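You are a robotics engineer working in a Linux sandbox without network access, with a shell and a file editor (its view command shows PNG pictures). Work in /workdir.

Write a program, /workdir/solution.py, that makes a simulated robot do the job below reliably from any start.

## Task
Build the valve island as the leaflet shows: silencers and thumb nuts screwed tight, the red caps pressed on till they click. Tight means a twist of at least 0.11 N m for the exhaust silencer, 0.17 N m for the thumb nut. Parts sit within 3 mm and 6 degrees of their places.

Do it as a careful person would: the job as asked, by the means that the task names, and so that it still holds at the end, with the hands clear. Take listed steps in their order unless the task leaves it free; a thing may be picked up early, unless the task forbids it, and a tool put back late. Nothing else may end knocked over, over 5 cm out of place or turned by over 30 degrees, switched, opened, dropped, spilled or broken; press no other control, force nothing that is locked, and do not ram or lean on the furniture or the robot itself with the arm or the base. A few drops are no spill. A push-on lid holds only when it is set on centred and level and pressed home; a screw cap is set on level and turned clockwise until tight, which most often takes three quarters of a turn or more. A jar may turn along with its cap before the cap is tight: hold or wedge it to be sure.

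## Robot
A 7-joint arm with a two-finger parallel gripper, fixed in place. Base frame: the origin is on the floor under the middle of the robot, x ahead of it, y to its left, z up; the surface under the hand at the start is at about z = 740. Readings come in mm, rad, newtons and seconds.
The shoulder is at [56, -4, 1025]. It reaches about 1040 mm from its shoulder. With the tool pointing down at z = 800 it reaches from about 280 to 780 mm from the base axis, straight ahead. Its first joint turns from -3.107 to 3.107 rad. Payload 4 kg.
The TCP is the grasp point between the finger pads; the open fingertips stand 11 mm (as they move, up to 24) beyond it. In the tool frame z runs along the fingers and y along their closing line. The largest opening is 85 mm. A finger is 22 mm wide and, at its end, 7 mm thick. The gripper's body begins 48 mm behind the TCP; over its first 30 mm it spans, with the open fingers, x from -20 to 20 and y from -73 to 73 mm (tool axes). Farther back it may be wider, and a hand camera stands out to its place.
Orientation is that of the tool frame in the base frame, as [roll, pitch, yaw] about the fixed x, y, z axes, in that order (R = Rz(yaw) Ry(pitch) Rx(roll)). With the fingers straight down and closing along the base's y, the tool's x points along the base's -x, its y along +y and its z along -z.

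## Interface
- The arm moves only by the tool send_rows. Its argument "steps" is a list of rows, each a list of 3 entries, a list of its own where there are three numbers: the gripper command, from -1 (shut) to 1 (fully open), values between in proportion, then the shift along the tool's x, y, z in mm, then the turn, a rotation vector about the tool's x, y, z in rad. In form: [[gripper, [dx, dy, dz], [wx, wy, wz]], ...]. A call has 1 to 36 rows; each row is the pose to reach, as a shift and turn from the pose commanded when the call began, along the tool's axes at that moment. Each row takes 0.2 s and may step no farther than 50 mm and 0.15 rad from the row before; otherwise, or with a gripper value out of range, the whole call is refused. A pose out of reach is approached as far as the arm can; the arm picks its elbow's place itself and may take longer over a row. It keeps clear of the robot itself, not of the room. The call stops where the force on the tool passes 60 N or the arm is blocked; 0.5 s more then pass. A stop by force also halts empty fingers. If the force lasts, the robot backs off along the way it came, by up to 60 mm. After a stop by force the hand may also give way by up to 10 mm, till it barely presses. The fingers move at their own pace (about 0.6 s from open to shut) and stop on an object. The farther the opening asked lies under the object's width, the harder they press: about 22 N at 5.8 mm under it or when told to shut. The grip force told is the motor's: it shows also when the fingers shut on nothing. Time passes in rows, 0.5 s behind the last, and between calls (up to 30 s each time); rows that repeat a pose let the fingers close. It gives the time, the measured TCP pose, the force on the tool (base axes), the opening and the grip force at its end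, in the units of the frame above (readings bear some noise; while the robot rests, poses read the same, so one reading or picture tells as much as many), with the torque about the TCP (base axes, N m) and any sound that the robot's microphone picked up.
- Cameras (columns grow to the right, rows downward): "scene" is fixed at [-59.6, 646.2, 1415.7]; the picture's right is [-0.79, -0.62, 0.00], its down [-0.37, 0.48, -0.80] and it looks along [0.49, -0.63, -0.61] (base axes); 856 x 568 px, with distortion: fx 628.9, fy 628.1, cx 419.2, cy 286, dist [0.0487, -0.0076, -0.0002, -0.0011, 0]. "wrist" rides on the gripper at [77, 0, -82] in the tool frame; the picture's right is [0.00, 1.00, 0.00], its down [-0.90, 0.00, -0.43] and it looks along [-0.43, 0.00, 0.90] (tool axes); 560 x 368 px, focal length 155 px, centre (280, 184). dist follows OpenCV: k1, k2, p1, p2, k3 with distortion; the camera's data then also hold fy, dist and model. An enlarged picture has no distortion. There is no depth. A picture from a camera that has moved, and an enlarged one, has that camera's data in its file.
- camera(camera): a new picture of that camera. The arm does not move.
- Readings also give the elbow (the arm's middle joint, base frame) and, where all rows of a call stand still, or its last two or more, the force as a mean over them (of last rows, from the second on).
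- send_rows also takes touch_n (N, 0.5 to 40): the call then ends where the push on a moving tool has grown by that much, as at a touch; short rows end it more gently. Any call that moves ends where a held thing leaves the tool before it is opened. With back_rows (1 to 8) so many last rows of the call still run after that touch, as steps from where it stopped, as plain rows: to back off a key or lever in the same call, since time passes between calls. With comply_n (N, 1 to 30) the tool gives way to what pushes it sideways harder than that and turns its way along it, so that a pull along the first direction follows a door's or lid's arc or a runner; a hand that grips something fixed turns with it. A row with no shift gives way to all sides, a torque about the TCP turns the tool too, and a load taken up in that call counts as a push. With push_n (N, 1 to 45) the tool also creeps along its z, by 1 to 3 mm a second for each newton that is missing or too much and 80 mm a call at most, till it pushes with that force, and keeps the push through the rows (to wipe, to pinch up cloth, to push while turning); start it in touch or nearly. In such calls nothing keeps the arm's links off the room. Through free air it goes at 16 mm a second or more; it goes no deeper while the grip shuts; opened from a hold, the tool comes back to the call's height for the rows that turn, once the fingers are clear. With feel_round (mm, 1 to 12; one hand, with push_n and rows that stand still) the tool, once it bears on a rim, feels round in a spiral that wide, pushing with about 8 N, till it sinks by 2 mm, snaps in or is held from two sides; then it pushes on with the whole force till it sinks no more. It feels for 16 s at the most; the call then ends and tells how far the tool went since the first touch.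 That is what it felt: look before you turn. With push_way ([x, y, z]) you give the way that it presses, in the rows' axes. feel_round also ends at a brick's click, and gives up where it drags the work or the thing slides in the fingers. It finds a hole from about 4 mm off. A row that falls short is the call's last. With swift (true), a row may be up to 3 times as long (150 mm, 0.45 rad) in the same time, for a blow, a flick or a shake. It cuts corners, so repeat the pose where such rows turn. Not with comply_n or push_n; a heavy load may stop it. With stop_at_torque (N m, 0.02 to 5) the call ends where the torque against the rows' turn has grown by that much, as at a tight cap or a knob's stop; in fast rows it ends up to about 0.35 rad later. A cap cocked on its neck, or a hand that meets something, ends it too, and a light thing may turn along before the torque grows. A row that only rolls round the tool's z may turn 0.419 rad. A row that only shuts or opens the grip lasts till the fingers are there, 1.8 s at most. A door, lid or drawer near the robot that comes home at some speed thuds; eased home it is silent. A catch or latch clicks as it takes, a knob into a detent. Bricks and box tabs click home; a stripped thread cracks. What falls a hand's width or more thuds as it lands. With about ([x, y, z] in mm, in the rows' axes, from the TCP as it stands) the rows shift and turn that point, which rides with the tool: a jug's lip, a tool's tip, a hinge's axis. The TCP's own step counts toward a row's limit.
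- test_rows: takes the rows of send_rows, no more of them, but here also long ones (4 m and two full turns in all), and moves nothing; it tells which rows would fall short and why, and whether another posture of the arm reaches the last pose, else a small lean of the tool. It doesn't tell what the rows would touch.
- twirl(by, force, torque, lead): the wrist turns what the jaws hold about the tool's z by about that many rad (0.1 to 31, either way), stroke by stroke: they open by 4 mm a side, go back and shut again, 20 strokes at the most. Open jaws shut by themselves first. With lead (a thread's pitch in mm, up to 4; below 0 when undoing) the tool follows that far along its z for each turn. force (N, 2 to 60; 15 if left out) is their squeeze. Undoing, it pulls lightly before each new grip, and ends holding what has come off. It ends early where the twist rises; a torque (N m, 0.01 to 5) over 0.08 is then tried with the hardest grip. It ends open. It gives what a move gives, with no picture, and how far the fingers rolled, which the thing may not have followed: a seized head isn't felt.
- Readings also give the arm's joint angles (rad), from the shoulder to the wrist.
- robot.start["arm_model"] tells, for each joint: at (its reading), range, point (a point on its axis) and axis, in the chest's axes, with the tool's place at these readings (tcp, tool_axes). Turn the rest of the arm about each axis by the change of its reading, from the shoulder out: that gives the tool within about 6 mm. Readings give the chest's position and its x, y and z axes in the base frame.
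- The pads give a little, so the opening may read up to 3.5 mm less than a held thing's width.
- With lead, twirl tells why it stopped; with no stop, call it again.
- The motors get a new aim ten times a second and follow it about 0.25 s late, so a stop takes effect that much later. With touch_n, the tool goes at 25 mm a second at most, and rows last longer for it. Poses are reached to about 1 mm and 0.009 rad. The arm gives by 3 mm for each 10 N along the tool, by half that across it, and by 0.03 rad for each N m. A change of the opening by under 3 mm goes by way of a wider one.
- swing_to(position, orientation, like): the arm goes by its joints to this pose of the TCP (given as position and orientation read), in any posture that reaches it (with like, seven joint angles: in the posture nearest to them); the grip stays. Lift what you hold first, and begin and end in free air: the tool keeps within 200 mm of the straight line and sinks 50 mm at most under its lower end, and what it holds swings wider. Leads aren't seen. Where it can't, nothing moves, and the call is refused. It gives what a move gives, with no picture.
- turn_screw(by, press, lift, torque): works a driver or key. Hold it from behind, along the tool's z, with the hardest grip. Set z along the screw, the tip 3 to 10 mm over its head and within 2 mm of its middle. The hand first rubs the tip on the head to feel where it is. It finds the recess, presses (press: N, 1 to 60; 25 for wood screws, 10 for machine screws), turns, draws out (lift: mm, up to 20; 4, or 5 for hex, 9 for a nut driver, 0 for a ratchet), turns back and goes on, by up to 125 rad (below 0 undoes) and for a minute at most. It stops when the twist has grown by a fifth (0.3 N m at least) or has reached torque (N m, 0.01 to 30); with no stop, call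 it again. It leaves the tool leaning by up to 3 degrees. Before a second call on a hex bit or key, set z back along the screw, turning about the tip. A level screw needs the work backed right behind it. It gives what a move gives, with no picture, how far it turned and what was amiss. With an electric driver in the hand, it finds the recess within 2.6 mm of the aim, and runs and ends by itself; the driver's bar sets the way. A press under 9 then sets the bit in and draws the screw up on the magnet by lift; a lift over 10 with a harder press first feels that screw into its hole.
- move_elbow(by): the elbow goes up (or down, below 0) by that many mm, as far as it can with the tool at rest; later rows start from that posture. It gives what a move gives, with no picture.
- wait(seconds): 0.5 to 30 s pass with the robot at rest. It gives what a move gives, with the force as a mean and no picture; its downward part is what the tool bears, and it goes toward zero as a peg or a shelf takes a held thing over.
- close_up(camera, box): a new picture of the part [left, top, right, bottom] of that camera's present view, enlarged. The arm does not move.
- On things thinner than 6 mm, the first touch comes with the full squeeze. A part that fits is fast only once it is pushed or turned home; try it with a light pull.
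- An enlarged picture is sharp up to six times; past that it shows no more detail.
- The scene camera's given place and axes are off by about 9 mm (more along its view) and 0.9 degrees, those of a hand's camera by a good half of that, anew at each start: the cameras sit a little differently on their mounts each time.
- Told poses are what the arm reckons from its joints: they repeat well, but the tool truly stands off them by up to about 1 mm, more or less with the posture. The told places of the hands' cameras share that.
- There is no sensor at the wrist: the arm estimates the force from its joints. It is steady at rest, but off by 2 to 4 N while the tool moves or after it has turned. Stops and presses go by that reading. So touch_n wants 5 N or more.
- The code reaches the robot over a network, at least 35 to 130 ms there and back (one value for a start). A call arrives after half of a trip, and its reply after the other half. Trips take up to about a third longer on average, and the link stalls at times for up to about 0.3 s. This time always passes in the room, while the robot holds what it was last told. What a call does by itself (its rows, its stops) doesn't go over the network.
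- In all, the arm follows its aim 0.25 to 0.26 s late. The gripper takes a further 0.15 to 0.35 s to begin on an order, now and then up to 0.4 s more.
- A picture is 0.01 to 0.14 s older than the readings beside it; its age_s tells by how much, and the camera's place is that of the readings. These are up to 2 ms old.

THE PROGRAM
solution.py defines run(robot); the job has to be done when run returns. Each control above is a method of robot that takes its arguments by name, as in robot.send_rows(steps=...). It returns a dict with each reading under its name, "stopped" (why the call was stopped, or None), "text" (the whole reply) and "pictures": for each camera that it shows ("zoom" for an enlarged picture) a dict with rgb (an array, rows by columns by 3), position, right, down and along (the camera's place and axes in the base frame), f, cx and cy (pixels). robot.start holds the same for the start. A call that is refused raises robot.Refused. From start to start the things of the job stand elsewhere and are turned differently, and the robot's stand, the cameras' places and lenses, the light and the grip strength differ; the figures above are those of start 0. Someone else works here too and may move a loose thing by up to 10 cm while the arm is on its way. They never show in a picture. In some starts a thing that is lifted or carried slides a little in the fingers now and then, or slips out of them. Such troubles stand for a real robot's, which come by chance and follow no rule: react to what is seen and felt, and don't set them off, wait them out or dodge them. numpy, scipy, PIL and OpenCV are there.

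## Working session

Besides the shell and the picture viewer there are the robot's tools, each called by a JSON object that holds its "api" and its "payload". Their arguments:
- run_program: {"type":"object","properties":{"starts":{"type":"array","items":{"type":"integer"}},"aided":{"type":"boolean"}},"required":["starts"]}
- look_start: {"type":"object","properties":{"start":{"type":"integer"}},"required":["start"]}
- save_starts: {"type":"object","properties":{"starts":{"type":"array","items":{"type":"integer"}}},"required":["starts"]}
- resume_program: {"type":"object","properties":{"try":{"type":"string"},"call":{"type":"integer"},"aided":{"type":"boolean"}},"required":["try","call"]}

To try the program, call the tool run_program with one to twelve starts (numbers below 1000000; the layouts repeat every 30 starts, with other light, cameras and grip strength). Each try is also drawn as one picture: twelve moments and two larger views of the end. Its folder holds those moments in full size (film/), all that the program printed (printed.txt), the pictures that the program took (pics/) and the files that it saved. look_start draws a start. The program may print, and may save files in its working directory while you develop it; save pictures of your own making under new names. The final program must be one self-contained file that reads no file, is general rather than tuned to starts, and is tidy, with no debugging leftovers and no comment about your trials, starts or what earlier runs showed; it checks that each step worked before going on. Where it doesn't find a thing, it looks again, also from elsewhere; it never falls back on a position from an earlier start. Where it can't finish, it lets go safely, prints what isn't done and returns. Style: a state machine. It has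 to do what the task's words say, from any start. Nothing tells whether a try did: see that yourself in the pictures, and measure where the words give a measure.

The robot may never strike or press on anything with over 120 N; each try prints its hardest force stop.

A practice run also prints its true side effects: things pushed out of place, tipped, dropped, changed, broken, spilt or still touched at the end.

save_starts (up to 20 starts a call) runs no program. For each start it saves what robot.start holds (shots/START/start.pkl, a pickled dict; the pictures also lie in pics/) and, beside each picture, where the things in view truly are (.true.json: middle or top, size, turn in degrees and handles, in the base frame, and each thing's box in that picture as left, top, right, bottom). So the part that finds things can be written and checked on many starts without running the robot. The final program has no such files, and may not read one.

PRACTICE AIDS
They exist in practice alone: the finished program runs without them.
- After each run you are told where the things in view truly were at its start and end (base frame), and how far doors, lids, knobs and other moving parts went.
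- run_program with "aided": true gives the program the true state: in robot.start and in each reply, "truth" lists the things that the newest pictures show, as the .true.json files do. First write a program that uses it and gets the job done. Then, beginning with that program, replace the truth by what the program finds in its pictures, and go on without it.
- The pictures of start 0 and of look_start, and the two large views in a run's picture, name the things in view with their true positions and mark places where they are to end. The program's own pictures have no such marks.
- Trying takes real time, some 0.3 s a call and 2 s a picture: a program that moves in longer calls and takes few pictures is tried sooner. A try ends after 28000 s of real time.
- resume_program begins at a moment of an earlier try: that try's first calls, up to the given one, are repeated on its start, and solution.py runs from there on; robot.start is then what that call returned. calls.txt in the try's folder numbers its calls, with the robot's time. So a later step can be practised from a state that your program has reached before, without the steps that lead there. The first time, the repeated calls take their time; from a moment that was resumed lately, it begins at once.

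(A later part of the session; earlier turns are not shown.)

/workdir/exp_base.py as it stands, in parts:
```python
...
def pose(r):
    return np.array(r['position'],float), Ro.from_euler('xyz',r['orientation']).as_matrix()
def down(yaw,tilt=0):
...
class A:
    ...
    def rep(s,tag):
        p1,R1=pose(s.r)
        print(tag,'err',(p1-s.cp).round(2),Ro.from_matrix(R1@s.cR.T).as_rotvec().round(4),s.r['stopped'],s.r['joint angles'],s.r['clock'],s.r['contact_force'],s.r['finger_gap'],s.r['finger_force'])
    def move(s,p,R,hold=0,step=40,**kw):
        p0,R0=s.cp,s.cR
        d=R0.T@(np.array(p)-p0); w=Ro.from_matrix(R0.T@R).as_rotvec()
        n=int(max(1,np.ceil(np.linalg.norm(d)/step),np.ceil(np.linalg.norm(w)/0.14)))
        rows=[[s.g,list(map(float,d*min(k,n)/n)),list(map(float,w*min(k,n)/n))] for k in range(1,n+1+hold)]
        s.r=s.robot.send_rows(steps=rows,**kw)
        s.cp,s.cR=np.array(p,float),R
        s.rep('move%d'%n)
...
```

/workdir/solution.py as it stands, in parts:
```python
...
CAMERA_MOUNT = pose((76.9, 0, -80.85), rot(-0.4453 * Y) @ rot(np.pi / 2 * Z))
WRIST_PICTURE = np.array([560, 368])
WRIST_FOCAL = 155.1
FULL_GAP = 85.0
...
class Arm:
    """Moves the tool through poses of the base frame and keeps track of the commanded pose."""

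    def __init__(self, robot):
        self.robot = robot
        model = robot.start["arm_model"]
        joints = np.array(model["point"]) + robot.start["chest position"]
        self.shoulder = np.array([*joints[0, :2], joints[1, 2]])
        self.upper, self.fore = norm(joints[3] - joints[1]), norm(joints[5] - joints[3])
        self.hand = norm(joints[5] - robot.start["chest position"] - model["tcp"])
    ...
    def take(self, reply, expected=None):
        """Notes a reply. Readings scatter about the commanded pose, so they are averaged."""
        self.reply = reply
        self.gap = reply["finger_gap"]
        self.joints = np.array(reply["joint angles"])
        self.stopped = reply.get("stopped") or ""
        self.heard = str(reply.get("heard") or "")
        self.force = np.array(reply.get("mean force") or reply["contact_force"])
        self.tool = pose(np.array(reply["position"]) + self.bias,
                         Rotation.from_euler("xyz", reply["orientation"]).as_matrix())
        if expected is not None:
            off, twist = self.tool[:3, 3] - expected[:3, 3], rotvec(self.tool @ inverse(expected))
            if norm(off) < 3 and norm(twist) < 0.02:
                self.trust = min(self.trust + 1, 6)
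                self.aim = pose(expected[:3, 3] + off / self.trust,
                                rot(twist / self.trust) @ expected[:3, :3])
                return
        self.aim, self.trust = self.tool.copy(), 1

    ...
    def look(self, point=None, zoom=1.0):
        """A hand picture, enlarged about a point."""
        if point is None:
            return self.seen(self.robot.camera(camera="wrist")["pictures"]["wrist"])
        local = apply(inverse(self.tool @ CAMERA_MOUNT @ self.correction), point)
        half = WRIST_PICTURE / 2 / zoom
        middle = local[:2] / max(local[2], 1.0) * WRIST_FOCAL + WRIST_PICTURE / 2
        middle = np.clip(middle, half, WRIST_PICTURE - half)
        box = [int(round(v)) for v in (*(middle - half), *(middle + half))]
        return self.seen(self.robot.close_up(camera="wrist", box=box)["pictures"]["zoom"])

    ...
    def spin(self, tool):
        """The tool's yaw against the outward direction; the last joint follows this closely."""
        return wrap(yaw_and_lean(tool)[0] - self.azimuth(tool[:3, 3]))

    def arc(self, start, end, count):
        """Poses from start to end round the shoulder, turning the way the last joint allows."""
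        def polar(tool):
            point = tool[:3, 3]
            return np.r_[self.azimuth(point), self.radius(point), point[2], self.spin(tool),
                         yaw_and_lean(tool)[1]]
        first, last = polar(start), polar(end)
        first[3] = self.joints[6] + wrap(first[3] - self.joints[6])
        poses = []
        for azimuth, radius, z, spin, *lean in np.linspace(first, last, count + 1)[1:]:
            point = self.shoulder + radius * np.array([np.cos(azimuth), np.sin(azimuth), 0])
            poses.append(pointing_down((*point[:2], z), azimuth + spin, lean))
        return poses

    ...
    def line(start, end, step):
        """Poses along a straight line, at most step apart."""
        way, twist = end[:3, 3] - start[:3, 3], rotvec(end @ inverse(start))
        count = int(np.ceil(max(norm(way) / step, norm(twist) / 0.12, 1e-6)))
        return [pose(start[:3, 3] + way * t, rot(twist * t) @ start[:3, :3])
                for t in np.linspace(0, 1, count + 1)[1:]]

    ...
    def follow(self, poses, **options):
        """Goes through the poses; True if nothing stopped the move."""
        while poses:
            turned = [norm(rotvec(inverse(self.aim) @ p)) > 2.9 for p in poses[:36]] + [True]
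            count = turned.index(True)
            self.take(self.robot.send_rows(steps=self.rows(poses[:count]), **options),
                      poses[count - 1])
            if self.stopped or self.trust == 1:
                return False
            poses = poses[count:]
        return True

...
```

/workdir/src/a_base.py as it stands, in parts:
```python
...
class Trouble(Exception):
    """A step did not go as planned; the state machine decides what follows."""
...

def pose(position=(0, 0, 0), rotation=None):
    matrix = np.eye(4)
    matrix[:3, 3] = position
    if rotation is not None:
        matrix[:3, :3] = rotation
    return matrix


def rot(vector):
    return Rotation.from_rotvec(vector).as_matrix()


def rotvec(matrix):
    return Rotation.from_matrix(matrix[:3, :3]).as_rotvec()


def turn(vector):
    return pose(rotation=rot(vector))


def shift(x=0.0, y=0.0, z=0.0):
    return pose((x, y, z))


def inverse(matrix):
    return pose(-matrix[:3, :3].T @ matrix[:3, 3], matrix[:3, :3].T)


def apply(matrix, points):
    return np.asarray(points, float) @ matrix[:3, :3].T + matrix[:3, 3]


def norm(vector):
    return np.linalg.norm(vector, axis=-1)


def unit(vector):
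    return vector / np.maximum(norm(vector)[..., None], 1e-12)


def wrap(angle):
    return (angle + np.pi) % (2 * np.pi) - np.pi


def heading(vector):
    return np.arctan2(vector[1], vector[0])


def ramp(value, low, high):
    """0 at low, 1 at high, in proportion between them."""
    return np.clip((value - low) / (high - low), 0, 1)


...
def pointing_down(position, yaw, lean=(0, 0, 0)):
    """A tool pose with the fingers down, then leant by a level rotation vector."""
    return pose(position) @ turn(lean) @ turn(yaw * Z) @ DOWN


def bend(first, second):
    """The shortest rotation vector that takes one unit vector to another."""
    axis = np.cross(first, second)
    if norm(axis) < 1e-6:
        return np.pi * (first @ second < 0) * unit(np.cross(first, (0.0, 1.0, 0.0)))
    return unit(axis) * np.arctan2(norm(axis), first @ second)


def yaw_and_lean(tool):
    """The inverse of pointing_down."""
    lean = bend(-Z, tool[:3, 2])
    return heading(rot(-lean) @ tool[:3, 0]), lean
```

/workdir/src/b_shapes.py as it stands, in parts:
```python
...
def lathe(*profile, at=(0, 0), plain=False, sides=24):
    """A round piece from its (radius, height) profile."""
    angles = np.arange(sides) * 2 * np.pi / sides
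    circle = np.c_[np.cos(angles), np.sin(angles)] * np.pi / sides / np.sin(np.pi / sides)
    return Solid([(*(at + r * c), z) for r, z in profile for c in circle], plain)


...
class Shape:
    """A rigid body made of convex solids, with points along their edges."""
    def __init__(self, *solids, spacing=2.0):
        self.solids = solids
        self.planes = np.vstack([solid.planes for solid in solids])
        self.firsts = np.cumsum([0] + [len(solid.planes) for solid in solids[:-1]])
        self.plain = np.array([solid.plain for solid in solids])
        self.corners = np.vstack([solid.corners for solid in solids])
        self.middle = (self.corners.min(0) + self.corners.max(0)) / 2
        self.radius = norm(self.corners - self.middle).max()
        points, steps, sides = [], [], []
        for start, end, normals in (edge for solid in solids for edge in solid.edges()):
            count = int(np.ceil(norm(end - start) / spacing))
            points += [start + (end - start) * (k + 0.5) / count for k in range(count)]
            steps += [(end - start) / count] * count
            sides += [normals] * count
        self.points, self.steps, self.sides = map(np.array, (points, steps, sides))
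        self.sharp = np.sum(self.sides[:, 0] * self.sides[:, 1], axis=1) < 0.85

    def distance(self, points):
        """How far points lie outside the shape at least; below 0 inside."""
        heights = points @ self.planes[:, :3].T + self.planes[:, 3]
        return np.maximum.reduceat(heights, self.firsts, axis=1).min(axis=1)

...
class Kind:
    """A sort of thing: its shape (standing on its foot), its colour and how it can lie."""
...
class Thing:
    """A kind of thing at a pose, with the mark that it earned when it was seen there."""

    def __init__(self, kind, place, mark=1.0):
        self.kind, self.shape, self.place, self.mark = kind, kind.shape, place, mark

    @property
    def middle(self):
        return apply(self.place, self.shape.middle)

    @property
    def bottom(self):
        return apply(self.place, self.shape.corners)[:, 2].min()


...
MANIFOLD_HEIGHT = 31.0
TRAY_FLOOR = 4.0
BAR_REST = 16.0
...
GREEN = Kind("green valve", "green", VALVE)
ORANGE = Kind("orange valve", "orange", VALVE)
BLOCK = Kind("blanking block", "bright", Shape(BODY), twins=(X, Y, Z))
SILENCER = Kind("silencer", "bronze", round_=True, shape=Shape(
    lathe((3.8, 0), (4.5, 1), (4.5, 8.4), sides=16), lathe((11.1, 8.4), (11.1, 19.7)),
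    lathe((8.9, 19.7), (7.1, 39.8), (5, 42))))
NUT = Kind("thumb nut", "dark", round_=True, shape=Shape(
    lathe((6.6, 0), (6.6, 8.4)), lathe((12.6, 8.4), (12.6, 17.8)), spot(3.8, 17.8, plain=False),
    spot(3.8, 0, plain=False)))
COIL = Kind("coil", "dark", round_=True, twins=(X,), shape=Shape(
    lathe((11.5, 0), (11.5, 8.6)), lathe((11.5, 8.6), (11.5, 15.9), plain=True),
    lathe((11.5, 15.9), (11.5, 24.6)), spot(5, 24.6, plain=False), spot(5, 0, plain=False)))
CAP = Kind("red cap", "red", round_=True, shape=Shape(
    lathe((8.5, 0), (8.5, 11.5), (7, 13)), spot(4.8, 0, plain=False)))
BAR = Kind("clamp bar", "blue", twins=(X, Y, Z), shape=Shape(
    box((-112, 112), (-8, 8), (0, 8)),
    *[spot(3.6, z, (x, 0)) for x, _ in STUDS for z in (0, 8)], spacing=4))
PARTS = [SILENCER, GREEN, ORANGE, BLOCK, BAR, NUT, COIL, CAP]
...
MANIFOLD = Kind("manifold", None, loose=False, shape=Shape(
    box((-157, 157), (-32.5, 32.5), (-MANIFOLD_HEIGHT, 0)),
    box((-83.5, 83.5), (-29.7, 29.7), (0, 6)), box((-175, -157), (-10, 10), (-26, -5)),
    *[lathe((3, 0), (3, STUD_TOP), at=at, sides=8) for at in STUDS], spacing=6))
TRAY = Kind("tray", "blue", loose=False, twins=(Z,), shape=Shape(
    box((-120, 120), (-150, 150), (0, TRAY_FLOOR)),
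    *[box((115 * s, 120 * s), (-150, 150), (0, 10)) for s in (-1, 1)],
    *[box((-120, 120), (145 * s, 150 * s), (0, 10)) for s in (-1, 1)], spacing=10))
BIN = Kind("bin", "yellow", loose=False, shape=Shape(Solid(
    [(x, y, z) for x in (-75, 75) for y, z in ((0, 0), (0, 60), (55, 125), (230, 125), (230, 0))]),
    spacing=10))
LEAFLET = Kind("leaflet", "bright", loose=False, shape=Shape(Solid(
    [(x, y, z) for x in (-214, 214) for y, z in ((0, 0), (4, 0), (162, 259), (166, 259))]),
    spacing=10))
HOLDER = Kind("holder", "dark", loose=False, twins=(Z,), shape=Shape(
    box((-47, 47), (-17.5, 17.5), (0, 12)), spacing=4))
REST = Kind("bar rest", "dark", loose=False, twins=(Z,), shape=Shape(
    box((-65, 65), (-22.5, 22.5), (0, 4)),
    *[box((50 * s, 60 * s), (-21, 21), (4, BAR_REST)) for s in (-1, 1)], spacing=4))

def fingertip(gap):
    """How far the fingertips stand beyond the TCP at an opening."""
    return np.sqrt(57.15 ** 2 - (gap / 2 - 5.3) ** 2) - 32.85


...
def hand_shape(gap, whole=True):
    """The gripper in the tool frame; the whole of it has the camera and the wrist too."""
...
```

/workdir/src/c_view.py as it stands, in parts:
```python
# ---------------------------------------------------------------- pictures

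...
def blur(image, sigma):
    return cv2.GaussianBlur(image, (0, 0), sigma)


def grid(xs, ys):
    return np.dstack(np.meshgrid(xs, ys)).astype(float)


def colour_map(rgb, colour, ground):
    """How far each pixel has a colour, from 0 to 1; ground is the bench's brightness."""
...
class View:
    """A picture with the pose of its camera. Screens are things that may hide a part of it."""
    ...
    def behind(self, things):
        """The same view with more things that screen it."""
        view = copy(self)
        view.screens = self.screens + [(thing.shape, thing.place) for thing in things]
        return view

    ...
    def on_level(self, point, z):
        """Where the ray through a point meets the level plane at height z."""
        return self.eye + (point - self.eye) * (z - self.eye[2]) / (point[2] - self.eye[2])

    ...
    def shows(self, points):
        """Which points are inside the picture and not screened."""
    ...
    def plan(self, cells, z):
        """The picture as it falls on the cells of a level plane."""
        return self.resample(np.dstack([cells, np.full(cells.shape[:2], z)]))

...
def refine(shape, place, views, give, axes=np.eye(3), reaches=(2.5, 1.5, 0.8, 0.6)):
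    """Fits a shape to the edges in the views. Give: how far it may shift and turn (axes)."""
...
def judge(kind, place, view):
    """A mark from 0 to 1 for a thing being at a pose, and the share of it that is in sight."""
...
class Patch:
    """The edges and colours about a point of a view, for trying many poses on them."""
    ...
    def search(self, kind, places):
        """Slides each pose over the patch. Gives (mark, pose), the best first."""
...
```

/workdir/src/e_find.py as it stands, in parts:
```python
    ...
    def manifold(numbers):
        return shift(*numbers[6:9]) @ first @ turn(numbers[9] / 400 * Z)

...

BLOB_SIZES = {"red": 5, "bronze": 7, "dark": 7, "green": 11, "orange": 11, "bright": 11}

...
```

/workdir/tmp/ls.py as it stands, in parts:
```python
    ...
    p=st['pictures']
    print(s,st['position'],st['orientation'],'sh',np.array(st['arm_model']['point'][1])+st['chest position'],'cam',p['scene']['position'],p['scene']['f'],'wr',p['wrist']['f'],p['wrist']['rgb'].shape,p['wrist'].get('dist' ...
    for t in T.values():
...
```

```bash
cd /workdir; python - <<'E'
s=open('src/e_find.py').read()
i=s.index('BLOB_SIZES')
s=s[:i]+'''BLOB_SIZES = {"red": 5, "bronze": 7, "dark": 7, "green": 11, "orange": 11, "bright": 11, "blue": 9}


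def blobs(view, middle, reach, sizes, step=2.0):
    """The (colour, point) of each blob of about its colour's size on a level plane."""
    span = np.arange(-reach, reach, step)
    cells = grid(span, span) + middle[:2]
    rgb, shown = view.plan(cells, middle[2])
    if not shown.any():
        return []
    value = np.where(shown, rgb.max(axis=2), np.median(rgb.max(axis=2)[shown]))
    ground = cv2.medianBlur(np.clip(value, 1, 255).astype(np.uint8), 45)
    found = []
    for colour, size in sizes.items():
        layer = (colour_map(rgb, colour, ground) * shown).astype(np.float32)
        layer = cv2.morphologyEx(layer, cv2.MORPH_OPEN, np.ones((4, 4)))
        response = blur(layer, size / step) - blur(layer, 3 * size / step)
        peaks = (response > 0.16) & (response == cv2.dilate(response, np.ones((11, 11))))
        found += [(response[row, column] + (colour == "blue"), colour,
                   np.r_[cells[row, column], middle[2]]) for row, column in np.argwhere(peaks)]
    return [blob[1:] for blob in sorted(found, key=lambda blob: -blob[0])]


def marked(kind, place, views):
    """The mark over several views; it is less for a thing that none of them shows well."""
    marks, shares = np.array([judge(kind, place, view) for view in views]).T
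    enough = 0.6 if kind.loose else 0.3
    return marks @ shares / max(shares.sum(), 1e-6) * min(shares.max() / enough, 1)


def settle(kind, place, views, reaches=(2.5, 1.5, 0.8)):
    """Fits a thing that lies on a level surface."""
    size = max(kind.shape.radius / 60, 1)
    spin = 0 if kind.round and abs(place[2, 2]) > 0.99 else 0.2
    place = refine(kind.shape, place, views, (3 * size, 3 * size, 0, 0, 0, spin),
                   reaches=size * np.array(reaches))
    return Thing(kind, place, marked(kind, place, views))


def identify(views, point, kinds, floors):
    """The thing that best explains a blob of the first view, or None."""
    found = []
    for kind in kinds:
        patch = Patch(views[0], point, kind.shape.radius, max(0.8 * kind.shape.radius, 14))
        tops = []
        for rest, floor in product(kind.rests, floors):
            height = apply(rest, kind.shape.middle)[2]
            if height < 60:
                x, y, _ = views[0].on_level(point, floor + height)
                tops += patch.search(kind, [shift(x, y, floor) @ turn(yaw * Z) @ rest
                                            for yaw in kind.yaws(rest)])[:2]
        tops.sort(key=lambda top: -top[0])
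        found += [settle(kind, place, views) for mark, place in tops[:6]
                  if mark > max(0.75 * tops[0][0], 0.45)]
    return max(found, key=lambda thing: thing.mark + 0.05 * thing.upright, default=None)


def find_large(kind, views, points, yaws, floor):
    """A large thing near one of the points, or None. Its picture changes as it is shifted."""
    found = []
    for view, point in product(views, points):
        place = shift(*point[:2], floor) @ turn(np.median(yaws) * Z)
        for slide in (130, 50):
            middle = apply(place, kind.shape.middle)
            if not view.shows(apply(place, kind.shape.points)).mean() > 0.3:
                break
            turned = [pose((*middle[:2], floor), rot(yaw * Z)) @ shift(*-kind.shape.middle[:2])
                      for yaw in yaws]
            _, place = Patch(view, middle, kind.shape.radius, slide).search(kind, turned)[0]
        else:
            found.append(settle(kind, place, views, (4, 2.5, 1.5, 0.8, 0.5)))
    best = max(found, key=lambda thing: thing.mark, default=None)
    return best if best and best.mark > 0.4 else None


'''
open('src/e_find.py','w').write(s)

s=open('src/b_shapes.py').read()
s=s.replace('''        self.kind, self.shape, self.place, self.mark = kind, kind.shape, place, mark
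''','''        self.kind, self.shape, self.mark = kind, kind.shape, mark
        self.place = max((place @ twin for twin in kind.twins), key=lambda p: round(p[2, 2], 3))

    @property
    def upright(self):
        return self.place[2, 2] > 0.95
''')
s=s.replace('''    @property
    def bottom(self):
        return apply(self.place, self.shape.corners)[:, 2].min()
''','')
s=s.replace('''    def distance(self, points):''','''    def heights(self, place):
        """The lowest and the highest z of the shape at a pose."""
        z = self.corners @ place[2, :3] + place[2, 3]
        return z.min(), z.max()

    def distance(self, points):''')
s=s.replace('''

def fingertip(gap):''','''STRAYS = {colour: Kind("unknown thing", colour, loose=False, shape=Shape(
    lathe((radius, 0), (radius, height), sides=8), spacing=8))
    for colour, radius, height in (("red", 10, 20), ("bronze", 14, 42), ("green", 24, 45),
                                   ("orange", 24, 45), ("blue", 30, 70))}


def fingertip(gap):''')
open('src/b_shapes.py','w').write(s)
E
cat > src/f_bench.py <<'E'
# ---------------------------------------------------------------- the bench

GOOD_MARK = 0.6
WORK_AREA = np.array([(-620, -240), (590, 440)])  # searched, about the manifold


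class Bench:
    """What is known to be on the bench."""

    def __init__(self, manifold):
        self.manifold = Thing(MANIFOLD, manifold)
        self.level = manifold[2, 3] - MANIFOLD_HEIGHT
        self.scenery, self.fitted, self.loose = [], [], []

    def things(self, but=None):
        return [thing for thing in (self.manifold, *self.scenery, *self.fitted, *self.loose)
                if thing is not but]

    def parts(self, kind):
        return [thing for thing in self.loose if thing.kind is kind]

    def at(self, x, y, z=0.0):
        """A point given along and across the manifold, and above the bench."""
        return apply(self.manifold.place, (x, y, z - MANIFOLD_HEIGHT))

    def covers(self, point):
        local = apply(inverse(self.manifold.place), point)[:2]
        return np.all(local > WORK_AREA[0]) and np.all(local < WORK_AREA[1])

    def floor(self, point):
        """The height of the bench or of the tray's floor under a point."""
        return self.level + TRAY_FLOOR * any(
            thing.kind is TRAY and np.all(abs(apply(inverse(thing.place), point)[:2]) < (117, 147))
            for thing in self.scenery)

    def screened(self, views, point, but=None):
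        """The views that show a point, each behind the things that may hide it."""
        near = [thing for thing in self.things(but) if thing.kind is not TRAY
                and thing.kind not in STRAYS.values()
                and norm(thing.middle - point) < thing.shape.radius + 150]
        return [view.behind(near) for view in views if view.shows(point[None])[0]]

    def find_scenery(self, views):
        """Finds the tray, the bin and the leaflet; True if all are known."""
        yaws = heading(self.manifold.place[:, 0]) + np.radians(np.arange(-24, 25, 4))
        for kind in (TRAY, BIN, LEAFLET):
            if not any(thing.kind is kind for thing in self.scenery):
                if kind is LEAFLET:
                    points = [self.at(x, y) for x in (-180, 0, 180) for y in (200, 300)]
                else:
                    points = [point for view in views for _, point in blobs(
                        view, self.at(0, 100, 10), 800, {kind.colour: 50}, step=12.0)[:2]
                        if self.covers(point)]
                thing = find_large(kind, views, points, yaws, self.level)
                self.scenery += [thing] if thing else []
        return len(self.scenery) == 3

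    def update(self, views, middle, reach):
        """Checks the loose things about a point against the views, and adds new ones."""
        for thing in list(self.loose):
            if norm(thing.middle[:2] - middle[:2]) < reach:
                self.check(thing, views)
        for view in views:
            plane = np.r_[middle[:2], self.level + TRAY_FLOOR + 1]
            for colour, point in blobs(view.behind(self.things()), plane, reach, BLOB_SIZES):
                if self.covers(point) and view.behind(self.loose).shows(point[None])[0]:
                    self.explain(colour, point, [view] + [v for v in views if v is not view])

    def check(self, thing, views):
        """Follows a thing that the views show well, or forgets it if it has gone."""
        views = self.screened(views, thing.middle, but=thing)
        if not any(view.shows(apply(thing.place, thing.shape.corners)).mean() > 0.8
                   for view in views) and thing.kind is not REST:
            return
        if thing.kind in STRAYS.values():
            self.loose.remove(thing)
        elif views and thing.kind is not REST:
            seen = settle(thing.kind, thing.place, views)
            thing.place, thing.mark = seen.place, seen.mark
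            if seen.mark < GOOD_MARK:
                self.loose.remove(thing)

    def explain(self, colour, point, views):
        """Adds the thing that a blob is, if it is one."""
        floors = [self.floor(point)]
        if colour == "blue":
            if floors[0] > self.level:
                return
            floors.append(self.level + BAR_REST)
        kinds = [kind for kind in (*PARTS, HOLDER) if kind.colour == colour]
        views = self.screened(views, point)
        thing = identify(views, point, kinds, floors) if views else None
        if thing and thing.mark > GOOD_MARK:
            self.add(thing)
        elif colour in STRAYS and views:
            x, y, _ = views[0].on_level(point, floors[0] + 12)
            self.add(Thing(STRAYS[colour], shift(x, y, floors[0]), 0.0))

    def add(self, thing):
        """Notes a thing, unless a better marked one takes up the same room."""
        clashes = [other for other in self.loose if REST not in (other.kind, thing.kind)
                   and gap_between(thing.shape, thing.place, other.shape, other.place) < -2]
        if all(other.mark < thing.mark for other in clashes):
            self.loose = [other for other in self.loose if other not in clashes] + [thing]
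            if thing.kind is BAR and thing.place[2, 3] > self.level + BAR_REST - 3:
                self.loose = [other for other in self.loose if other.kind is not REST]
                self.loose.append(Thing(REST, shift(z=-BAR_REST) @ thing.place))

    def clearances(self, shape, place, but=None):
        """How far a shape at a pose stays from each thing that is near it."""
        middle = apply(place, shape.middle)
        low = shape.heights(place)[0]
        return np.array([gap_between(shape, place, thing.shape, thing.place)
                         for thing in self.things(but)
                         if norm(thing.middle - middle) < thing.shape.radius + shape.radius + 30
                         and thing.shape.heights(thing.place)[1] > low - 30] + [30.0])


def gap_between(first, first_place, second, second_place):
    """The gap between two shapes, up to 30 mm; below 0 if they overlap."""
    gap, relative = 30.0, inverse(first_place) @ second_place
    for shape, other, change in ((first, second, relative), (second, first, inverse(relative))):
        points = apply(change, other.points)
        points = points[np.all(abs(points - shape.middle) < shape.half + gap, axis=1)]
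        gap = min(gap, shape.distance(points).min()) if len(points) else gap
    return gap


E
python - <<'E'
s=open('/workdir/src/b_shapes.py').read()
s=s.replace('''        self.radius = norm(self.corners - self.middle).max()
''','''        self.half = self.corners.max(0) - self.middle
        self.radius = norm(self.corners - self.middle).max()
''')
open('/workdir/src/b_shapes.py','w').write(s)
E
cat > src/d_arm.py <<'E'
# ---------------------------------------------------------------- the arm

POSE_SCATTER = np.array([0.35, 0.003])  # of the tool about its command: mm, rad


class Arm:
    """Moves the tool through poses of the base frame and keeps track of the commanded pose."""

    def __init__(self, robot):
        self.robot = robot
        model, chest = robot.start["arm_model"], np.array(robot.start["chest position"])
        joints = chest + model["point"]
        self.shoulder = np.array([*joints[0, :2], joints[1, 2]])
        self.upper, self.fore = norm(joints[3] - joints[1]), norm(joints[5] - joints[3])
        self.hand = norm(joints[5] - chest - model["tcp"])
        self.limits = np.array(model["range"])
        self.correction, self.tint = np.eye(4), np.ones(3)
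        self.bias, self.pictures = np.zeros(3), 0
        self.opening = FULL_GAP
        self.aim, self.doubt = np.eye(4), np.ones(2)
        self.take(robot.start)
        self.seen(robot.start["pictures"]["wrist"])

    # readings

    def take(self, reply, expected=None):
        """Notes a reply; True if the tool is where it was expected.

        Readings scatter about the commanded pose, which is therefore filtered from them."""
        self.reply = reply
        self.gap, self.joints = reply["finger_gap"], np.array(reply["joint angles"])
        self.stopped, self.heard = reply.get("stopped") or "", str(reply.get("heard") or "")
        self.force = np.array(reply.get("mean force") or reply["contact_force"])
        self.tool = pose(np.array(reply["position"]) + self.bias,
                         Rotation.from_euler("xyz", reply["orientation"]).as_matrix())
        if expected is None:
            self.aim, self.doubt = self.tool.copy(), 9 * POSE_SCATTER ** 2
            return False
        off, twist = self.tool[:3, 3] - expected[:3, 3], rotvec(self.tool @ inverse(expected))
        self.doubt += (self.doubt[1] * norm(expected[:3, 3] - self.aim[:3, 3]) ** 2 + 0.002, 1e-7)
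        agrees = np.array([norm(off) < 3 + 2 * np.sqrt(self.doubt[0]), norm(twist) < 0.02])
        gain = np.where(agrees, self.doubt / (self.doubt + POSE_SCATTER ** 2), 1)
        self.aim = pose(expected[:3, 3] + gain[0] * off, rot(gain[1] * twist) @ expected[:3, :3])
        self.doubt = gain * POSE_SCATTER ** 2
        if self.stopped:
            self.aim[:3, 3], self.doubt[0] = self.tool[:3, 3], 4.0
        return agrees.all() and not self.stopped

    def seen(self, picture):
        """Makes a view of a hand picture, and keeps the readings in step with its pose."""
        view = View(picture, self.correction, self.tint, self.gap)
        self.pictures += 1
        change = (view.tool[:3, 3] - self.reply["position"] - self.bias) / min(self.pictures, 12)
        self.bias = self.bias + change
        self.aim[:3, 3] += change
        self.tool = view.tool
        return view

    def look(self, point=None, zoom=1.0):
        """A hand picture, enlarged about a point."""
        if point is None:
            return self.seen(self.robot.camera(camera="wrist")["pictures"]["wrist"])
        local = apply(inverse(self.tool @ CAMERA_MOUNT @ self.correction), point)
        half = WRIST_PICTURE / 2 / zoom
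        middle = local[:2] / max(local[2], 1.0) * WRIST_FOCAL + WRIST_PICTURE / 2
        middle = np.clip(middle, half, WRIST_PICTURE - half)
        frame = [int(round(v)) for v in (*(middle - half), *(middle + half))]
        return self.seen(self.robot.close_up(camera="wrist", box=frame)["pictures"]["zoom"])

    # reach

    def reaches(self, tool):
        """Whether the arm takes a tool pose with its elbow up, away from its limits."""
        wrist = tool[:3, 3] - self.hand * tool[:3, 2] - self.shoulder
        cosine = (wrist @ wrist - self.upper ** 2 - self.fore ** 2) / (2 * self.upper * self.fore)
        elbow = np.arccos(np.clip(cosine, -1, 1))
        pitch = (np.arctan2(norm(wrist[:2]), wrist[2])
                 - np.arctan2(self.fore * np.sin(elbow), self.upper + self.fore * np.cos(elbow)))
        local = (rot(heading(wrist) * Z) @ rot((pitch + elbow) * Y)).T @ tool[:3, :3]
        roll = np.arctan(local[1, 2] / (local[0, 2] + 1e-9))
        local = rot(-roll * Z) @ local
        flex = np.arctan2(local[0, 2], local[2, 2])
        spin = wrap(np.pi - heading((rot(-flex * Y) @ local)[:, 0]))
        angles = np.array([heading(wrist), pitch, 0, elbow, -roll, flex, spin])
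        return bool(np.all(angles > self.limits[:, 0] + 0.1) and elbow > 0.35 and abs(spin) < 2.7
                    and np.all(angles < self.limits[:, 1] - 0.05) and abs(self.spin(tool)) < 2.7)

    def outward(self, point):
        return np.r_[point[:2] - self.shoulder[:2], 0.0]

    def spin(self, tool):
        """The tool's yaw against the outward direction; the last joint follows this closely."""
        return wrap(yaw_and_lean(tool)[0] - heading(self.outward(tool[:3, 3])))

    def arc(self, start, end, count):
        """Poses from start to end round the shoulder, turning the way the last joint allows."""
        def polar(tool):
            way = self.outward(tool[:3, 3])
            lean = rot(-heading(way) * Z) @ yaw_and_lean(tool)[1]
            return np.r_[heading(way), norm(way), tool[2, 3], self.spin(tool), lean]

        first, last = polar(start), polar(end)
        first[3] = self.joints[6] + wrap(first[3] - self.joints[6])
        poses = []
        for azimuth, radius, z, spin, *lean in np.linspace(first, last, count + 1)[1:]:
            round_ = rot(azimuth * Z)
            x, y, _ = self.shoulder + radius * round_[:, 0]
            poses.append(pointing_down((x, y, z), azimuth + spin, round_ @ lean))
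        return poses

    def swing(self, start, end, finer=1):
        """An arc in steps that a row may take, or finer."""
        poses = [start] + self.arc(start, end, 12)
        steps = [inverse(a) @ b for a, b in zip(poses, poses[1:])]
        rows = 12 * max(max(norm(s[:3, 3]) / 45, norm(rotvec(s)) / 0.14) for s in steps)
        return self.arc(start, end, finer * int(np.ceil(rows + 1e-6)))

    @staticmethod
    def line(start, end, step):
        """Poses along a straight line, at most step apart."""
        way, twist = end[:3, 3] - start[:3, 3], rotvec(end @ inverse(start))
        count = int(np.ceil(max(norm(way) / step, norm(twist) / 0.12, 1e-6)))
        return [pose(start[:3, 3] + way * t, rot(twist * t) @ start[:3, :3])
                for t in np.linspace(0, 1, count + 1)[1:]]

    # motion

    def rows(self, poses):
        local = [inverse(self.aim) @ target for target in poses]
        grip = float(np.clip(2 * self.opening / FULL_GAP - 1, -1, 1))
        return [[grip, p[:3, 3].tolist(), rotvec(p).tolist()] for p in local]

    def follow(self, poses, **options):
        """Goes through the poses; True if nothing stopped the move."""
        while poses:
            too_far = [norm(rotvec(inverse(self.aim) @ p)) > 2.9 for p in poses[:36]]
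            count = (too_far + [True]).index(True)
            reply = self.robot.send_rows(steps=self.rows(poses[:count]), **options)
            if not self.take(reply, poses[count - 1]):
                return False
            poses = poses[count:]
        return True

    def straight(self, target, step=20.0, **options):
        return self.follow(self.line(self.aim, target, step), **options)

    def grip(self, opening):
        self.opening = opening
        self.follow([self.aim])

    def push(self, force, rows=6, **options):
        """Presses along the tool with a force."""
        self.take(self.robot.send_rows(steps=self.rows([self.aim] * rows), push_n=force, **options))

    def twirl(self, angle, **options):
        self.take(self.robot.twirl(by=float(angle), **options))
        self.opening = self.gap

    def raise_elbow(self):
        if abs(self.joints[2]) > 0.35:
            self.take(self.robot.move_elbow(by=200), self.aim)


E
cat > src/g_plan.py <<'E'
# ---------------------------------------------------------------- grasps

# Where the pads take a part: the height on its axis and how far the fingertips go past it.
BOX_BITES = [(17, 7), (14, 3), (10, 0)]
BITES = {SILENCER: [(14, 3), (13, 0.5)], NUT: [(13, 4), (11.5, 0.5)], COIL: [(16, 4), (12, 0.5)],
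         CAP: [(9, 3), (9, 1.3), (6.5, -0.5)], BAR: [(4, 2), (5, 0)],
         GREEN: BOX_BITES, ORANGE: BOX_BITES, BLOCK: BOX_BITES}
TILTS = np.radians([0, 15, -15, 25, -25, 35, -35, 45, -45, 55, -55, 62, -62])
LEAST_GAP = 1.2
RELEASE = 8.0


class Grasp:
    """A way to hold a part, and the pose to which it is then taken."""

    def __init__(self, part, axis, approach, bite):
        height, depth = bite
        self.part, self.width = part, np.ptp(part.shape.corners @ axis)
        tips = height * Z + depth * approach
        self.hold = pose(tips - fingertip(self.width) * approach,
                         np.c_[np.cross(axis, approach), axis, approach])
        self.opening = self.goal = None
        self.final = False

    @property
    def tool(self):
        return self.part.place @ self.hold


def closing_axes(part):
    """The lines, in a part's frame, along which the pads can lie flat against it."""
    up = part.place[2, :3]
    if not part.kind.round:
        axes = [axis for axis in (Y, X, Z) if abs(axis @ up) < 0.5
                and np.ptp(part.shape.corners @ axis) < 60]
    elif abs(up[2]) > 0.95:
        axes = [rot(angle * Z) @ X for angle in np.arange(12) * np.pi / 12]
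    else:
        axes = [unit(np.cross(Z, up))] + [Z] * (abs(up[2]) < 0.3)
    return [sign * axis for axis in axes for sign in (1, -1)]


class Planner:
    """Chooses grasps, set-down places and ways that keep the hand off everything."""

    def __init__(self, arm, bench):
        self.arm, self.bench = arm, bench

    def crowding(self, tool, gaps, part=None):
        """A cost for the hand being near things at these openings; infinite if it touches."""
        cost = 0.0
        for gap in gaps:
            hand = hand_shape(round(gap))
            room = self.bench.clearances(hand, tool, but=part)
            if min(room.min(), hand.heights(tool)[0] - self.bench.level) < LEAST_GAP:
                return np.inf
            cost = max(cost, np.sum(ramp(room, 7, 0) ** 2))
        return cost

    def pick_cost(self, grasp):
        """A cost for taking a part so; it also sets how wide the fingers come."""
        tool, part = grasp.tool, grasp.part
        if not self.arm.reaches(tool) or not self.arm.reaches(tool @ shift(z=-60)):
            return np.inf
        costs = {}
        for spare, extra in ((13, 0.0), (7, 0.25)):
            opening = grasp.width + spare
            if gap_between(hand_shape(round(opening)), tool, part.shape, part.place) > LEAST_GAP:
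                costs[opening] = extra + self.crowding(tool, (opening, grasp.width), part)
                if costs[opening] < 0.25:
                    break
        grasp.opening = min(costs, key=costs.get, default=None)
        return costs.get(grasp.opening, np.inf)

    def turning(self, tool):
        """A small cost for turning the hand from where it is, and far round."""
        return (0.08 * abs(self.arm.spin(tool) - self.arm.spin(self.arm.aim))
                + 0.06 * abs(self.arm.spin(tool)))

    def seat_for(self, grasp, seat):
        """The cheapest (cost, pose) of a held part on its seat; round ones may be turned."""
        kind = grasp.part.kind
        turns = [turn(k * np.pi / 12 * Z) for k in range(24)] if kind.round else [
            twin for twin in kind.twins if twin[2, 2] > 0]
        options = []
        for goal in (seat @ change for change in turns):
            tool = goal @ grasp.hold
            if self.arm.reaches(tool):
                options.append((0.1 * abs(self.arm.spin(tool)), goal))
        best = (np.inf, None)
        for cost, goal in sorted(options, key=lambda option: option[0]):
            if cost < best[0]:
                cost += self.crowding(goal @ grasp.hold, (grasp.width + RELEASE,), grasp.part)
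                best = min(best, (cost, goal), key=lambda option: option[0])
        return best

    def direct(self, part, seat):
        """A grasp from straight above that can take a standing part to its seat, or None."""
        if not part.upright:
            return None
        grasps = [(0.3 * k, Grasp(part, axis, -Z, bite))
                  for k, bite in enumerate(BITES[part.kind][:1 + (part.kind is CAP)])
                  for axis in closing_axes(part) if part.kind.round or abs(axis[1]) > 0.9]
        best = (np.inf, None)
        for cost, grasp in sorted(((cost + self.turning(grasp.tool), grasp)
                                   for cost, grasp in grasps), key=lambda option: option[0]):
            if cost < best[0]:
                cost += self.pick_cost(grasp)
            if cost < best[0]:
                _, grasp.goal = self.seat_for(grasp, seat)
                grasp.final = True
                best = best if grasp.goal is None else (cost, grasp)
        return best[1]

    def free_spots(self, part):
        """Points of open bench within easy reach, the handiest first."""
        spots = [self.bench.at(x, y) for x in range(-200, 440, 30)
                 for y in (-160, -125, -90, 90, 125, 160)]
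        spots = [spot for spot in spots if 300 < norm(self.arm.outward(spot)) < 630]
        room = np.min([thing.shape.distance(apply(inverse(thing.place), np.add(spots, 5 * Z)))
                       for thing in self.bench.things(but=part)], axis=0)
        ways = norm(np.subtract(spots, part.middle)) + norm(np.subtract(spots, self.bench.at(0, 0)))
        return [spots[k] for k in np.argsort(ways - 8 * np.minimum(room, 70)) if room[k] > 40]

    def ways_to_lie(self, grasp):
        """The (cost, orientation) in which a held part can be set down, best upright."""
        part, axis = grasp.part, grasp.hold[:3, 1]
        ups = [(rest @ twin)[2, :3] for rest in part.kind.rests for twin in part.kind.twins]
        if part.kind.round:
            level = unit(np.cross(Z, axis)) if abs(axis[2]) < 0.5 else unit(part.place[2, :3] * (1, 1, 0))
            ups = [up[2] * Z + sign * norm(up[:2]) * level for up in ups for sign in (1, -1)]
        for up in ups:
            lying = Thing(part.kind, turn(bend(up, Z)))
            standing = lying.place[2, 2]
            if abs(up @ axis) < 0.1 and standing > min(part.place[2, 2], 0.9) - 0.1:
                place = pose(rotation=part.place[:3, :3] @ rot(bend(up, part.place[2, :3])))
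                tilt = np.arccos(np.clip(-(place @ grasp.hold)[2, 2], -1, 1))
                same = standing < part.place[2, 2] + 0.2
                if tilt < 1.15:
                    yield tilt + (0 if lying.upright else 2.5 + 2 * same), place

    def set_down_for(self, grasp, orientation, spots):
        """The cheapest (cost, pose) on the bench for a held part in an orientation."""
        shape = grasp.part.shape
        base = pose(-apply(orientation, shape.middle) * (1, 1, 0)
                    - shape.heights(orientation)[0] * Z) @ orientation
        fall = max(LEAST_GAP + 0.5 - hand_shape(round(grasp.width)).heights(base @ grasp.hold)[0], 0)
        if fall > (0.5 if grasp.part.kind in (SILENCER, NUT) else 5):
            return np.inf, None
        for spot in spots[:12]:
            goals = [pose(spot + fall * Z, rot(k * np.pi / 8 * Z)) @ base for k in range(16)]
            for goal in sorted(goals, key=lambda goal: abs(self.arm.spin(goal @ grasp.hold))):
                tool = goal @ grasp.hold
                if (self.arm.reaches(tool) and self.arm.reaches(tool @ shift(z=-80))
                        and self.bench.clearances(shape, goal, but=grasp.part).min() > 15
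                        and self.crowding(tool, (grasp.width + 14,), grasp.part) < 0.05):
                    return 0.1 * fall, goal
        return np.inf, None

    def restage(self, part):
        """A grasp that sets a part down in the open, upright if it can be, or None."""
        options, spots = [], self.free_spots(part)
        for axis, tilt, (k, bite) in product(closing_axes(part), TILTS,
                                             enumerate(BITES[part.kind])):
            down = -part.place[2, :3]
            approach = rot(tilt * axis) @ unit(down - axis * (down @ axis))
            if abs(axis[2]) > 0.9:
                bite = (part.shape.middle[2], bite[1])
            grasp = Grasp(part, axis, approach, bite)
            if self.arm.reaches(grasp.tool):
                options += [(abs(tilt) + 0.15 * k + self.turning(grasp.tool) + cost, grasp, lie)
                            for cost, lie in self.ways_to_lie(grasp)]
        best, picks = (np.inf, None), {}
        for cost, grasp, lie in sorted(options, key=lambda option: option[0]):
            if cost < best[0]:
                if grasp not in picks:
                    picks[grasp] = self.pick_cost(grasp)
                cost += picks[grasp]
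            if cost < best[0]:
                extra, goal = self.set_down_for(grasp, lie, spots)
                if cost + extra < best[0]:
                    best, grasp.goal = (cost + extra, grasp), goal
        return best[1]

    # ways

    def sight(self, eye, point, yaw):
        """A tool pose with the camera as near as it can be to eye, and point in its picture."""
        level = pointing_down((0, 0, 0), yaw)
        inward = -unit(self.arm.outward(point))
        for rise, pull in product((0, 40, 100, 200), (0, 20, -20, 40, -40, -80, *range(60, 520, 20))):
            place = eye + rise * Z + pull * inward
            tool = turn(bend(level[:3, :3] @ unit(Z - 0.2 * X), unit(point - place))) @ level
            tool[:3, 3] = place - tool[:3, :3] @ CAMERA_MOUNT[:3, 3]
            if self.arm.reaches(tool) and self.room(tool, FULL_GAP, None) > 20:
                return tool
        raise Trouble("no place to look from")

    def above(self, point, height, yaw=None):
        """A tool pose that looks down on a point."""
        yaw = heading(self.arm.outward(point)) if yaw is None else yaw
        return self.sight(point + height * (Z + 0.2 * rot(yaw * Z)[:, 0]), point, yaw)

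    def bodies(self, tool, gap, held):
        yield hand_shape(round(gap)), tool
        if held:
            yield held.part.shape, tool @ inverse(held.hold)

    def room(self, tool, gap, held):
        return min(self.bench.clearances(*body).min() for body in self.bodies(tool, gap, held))

    def raised(self, tool, gap, held, height, backwards):
        """The tool lifted, straight up or along its own axis, till all is above a height."""
        lowest = min(shape.heights(place)[0] for shape, place in self.bodies(tool, gap, held))
        way = -tool[:3, 2] if backwards else Z
        return pose(way / way[2] * max(self.bench.level + height - lowest, 0)) @ tool

    def way(self, target, held):
        """Poses that lead up, over all things, and down to a target."""
        arm, gap = self.arm, held.width if held else max(self.arm.gap, self.arm.opening)
        for height, backwards in product((80, 112, 150, 210, 290), (True, False)):
            up, over = (self.raised(tool, gap, held, height, backwards)
                        for tool in (arm.aim, target))
            across = arm.swing(up, over, finer=3)
            lift = arm.line(arm.aim, up, 10)
            start = self.room(arm.aim, gap, held)
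            if (all(self.room(tool, gap, held) > 9 for tool in across)
                    and all(self.room(tool, gap, held) > min(start, 3) - 0.5 for tool in lift)):
                rise = arm.line(arm.aim, up, 25) + [up] if len(lift) > 1 else []
                sink = [over] + arm.line(over, target, 25) if over[2, 3] > target[2, 3] + 1 else []
                return rise + arm.swing(up if rise else arm.aim, over if sink else target) + sink
        raise Trouble("no free way")


E
```

```text
(no output)
```

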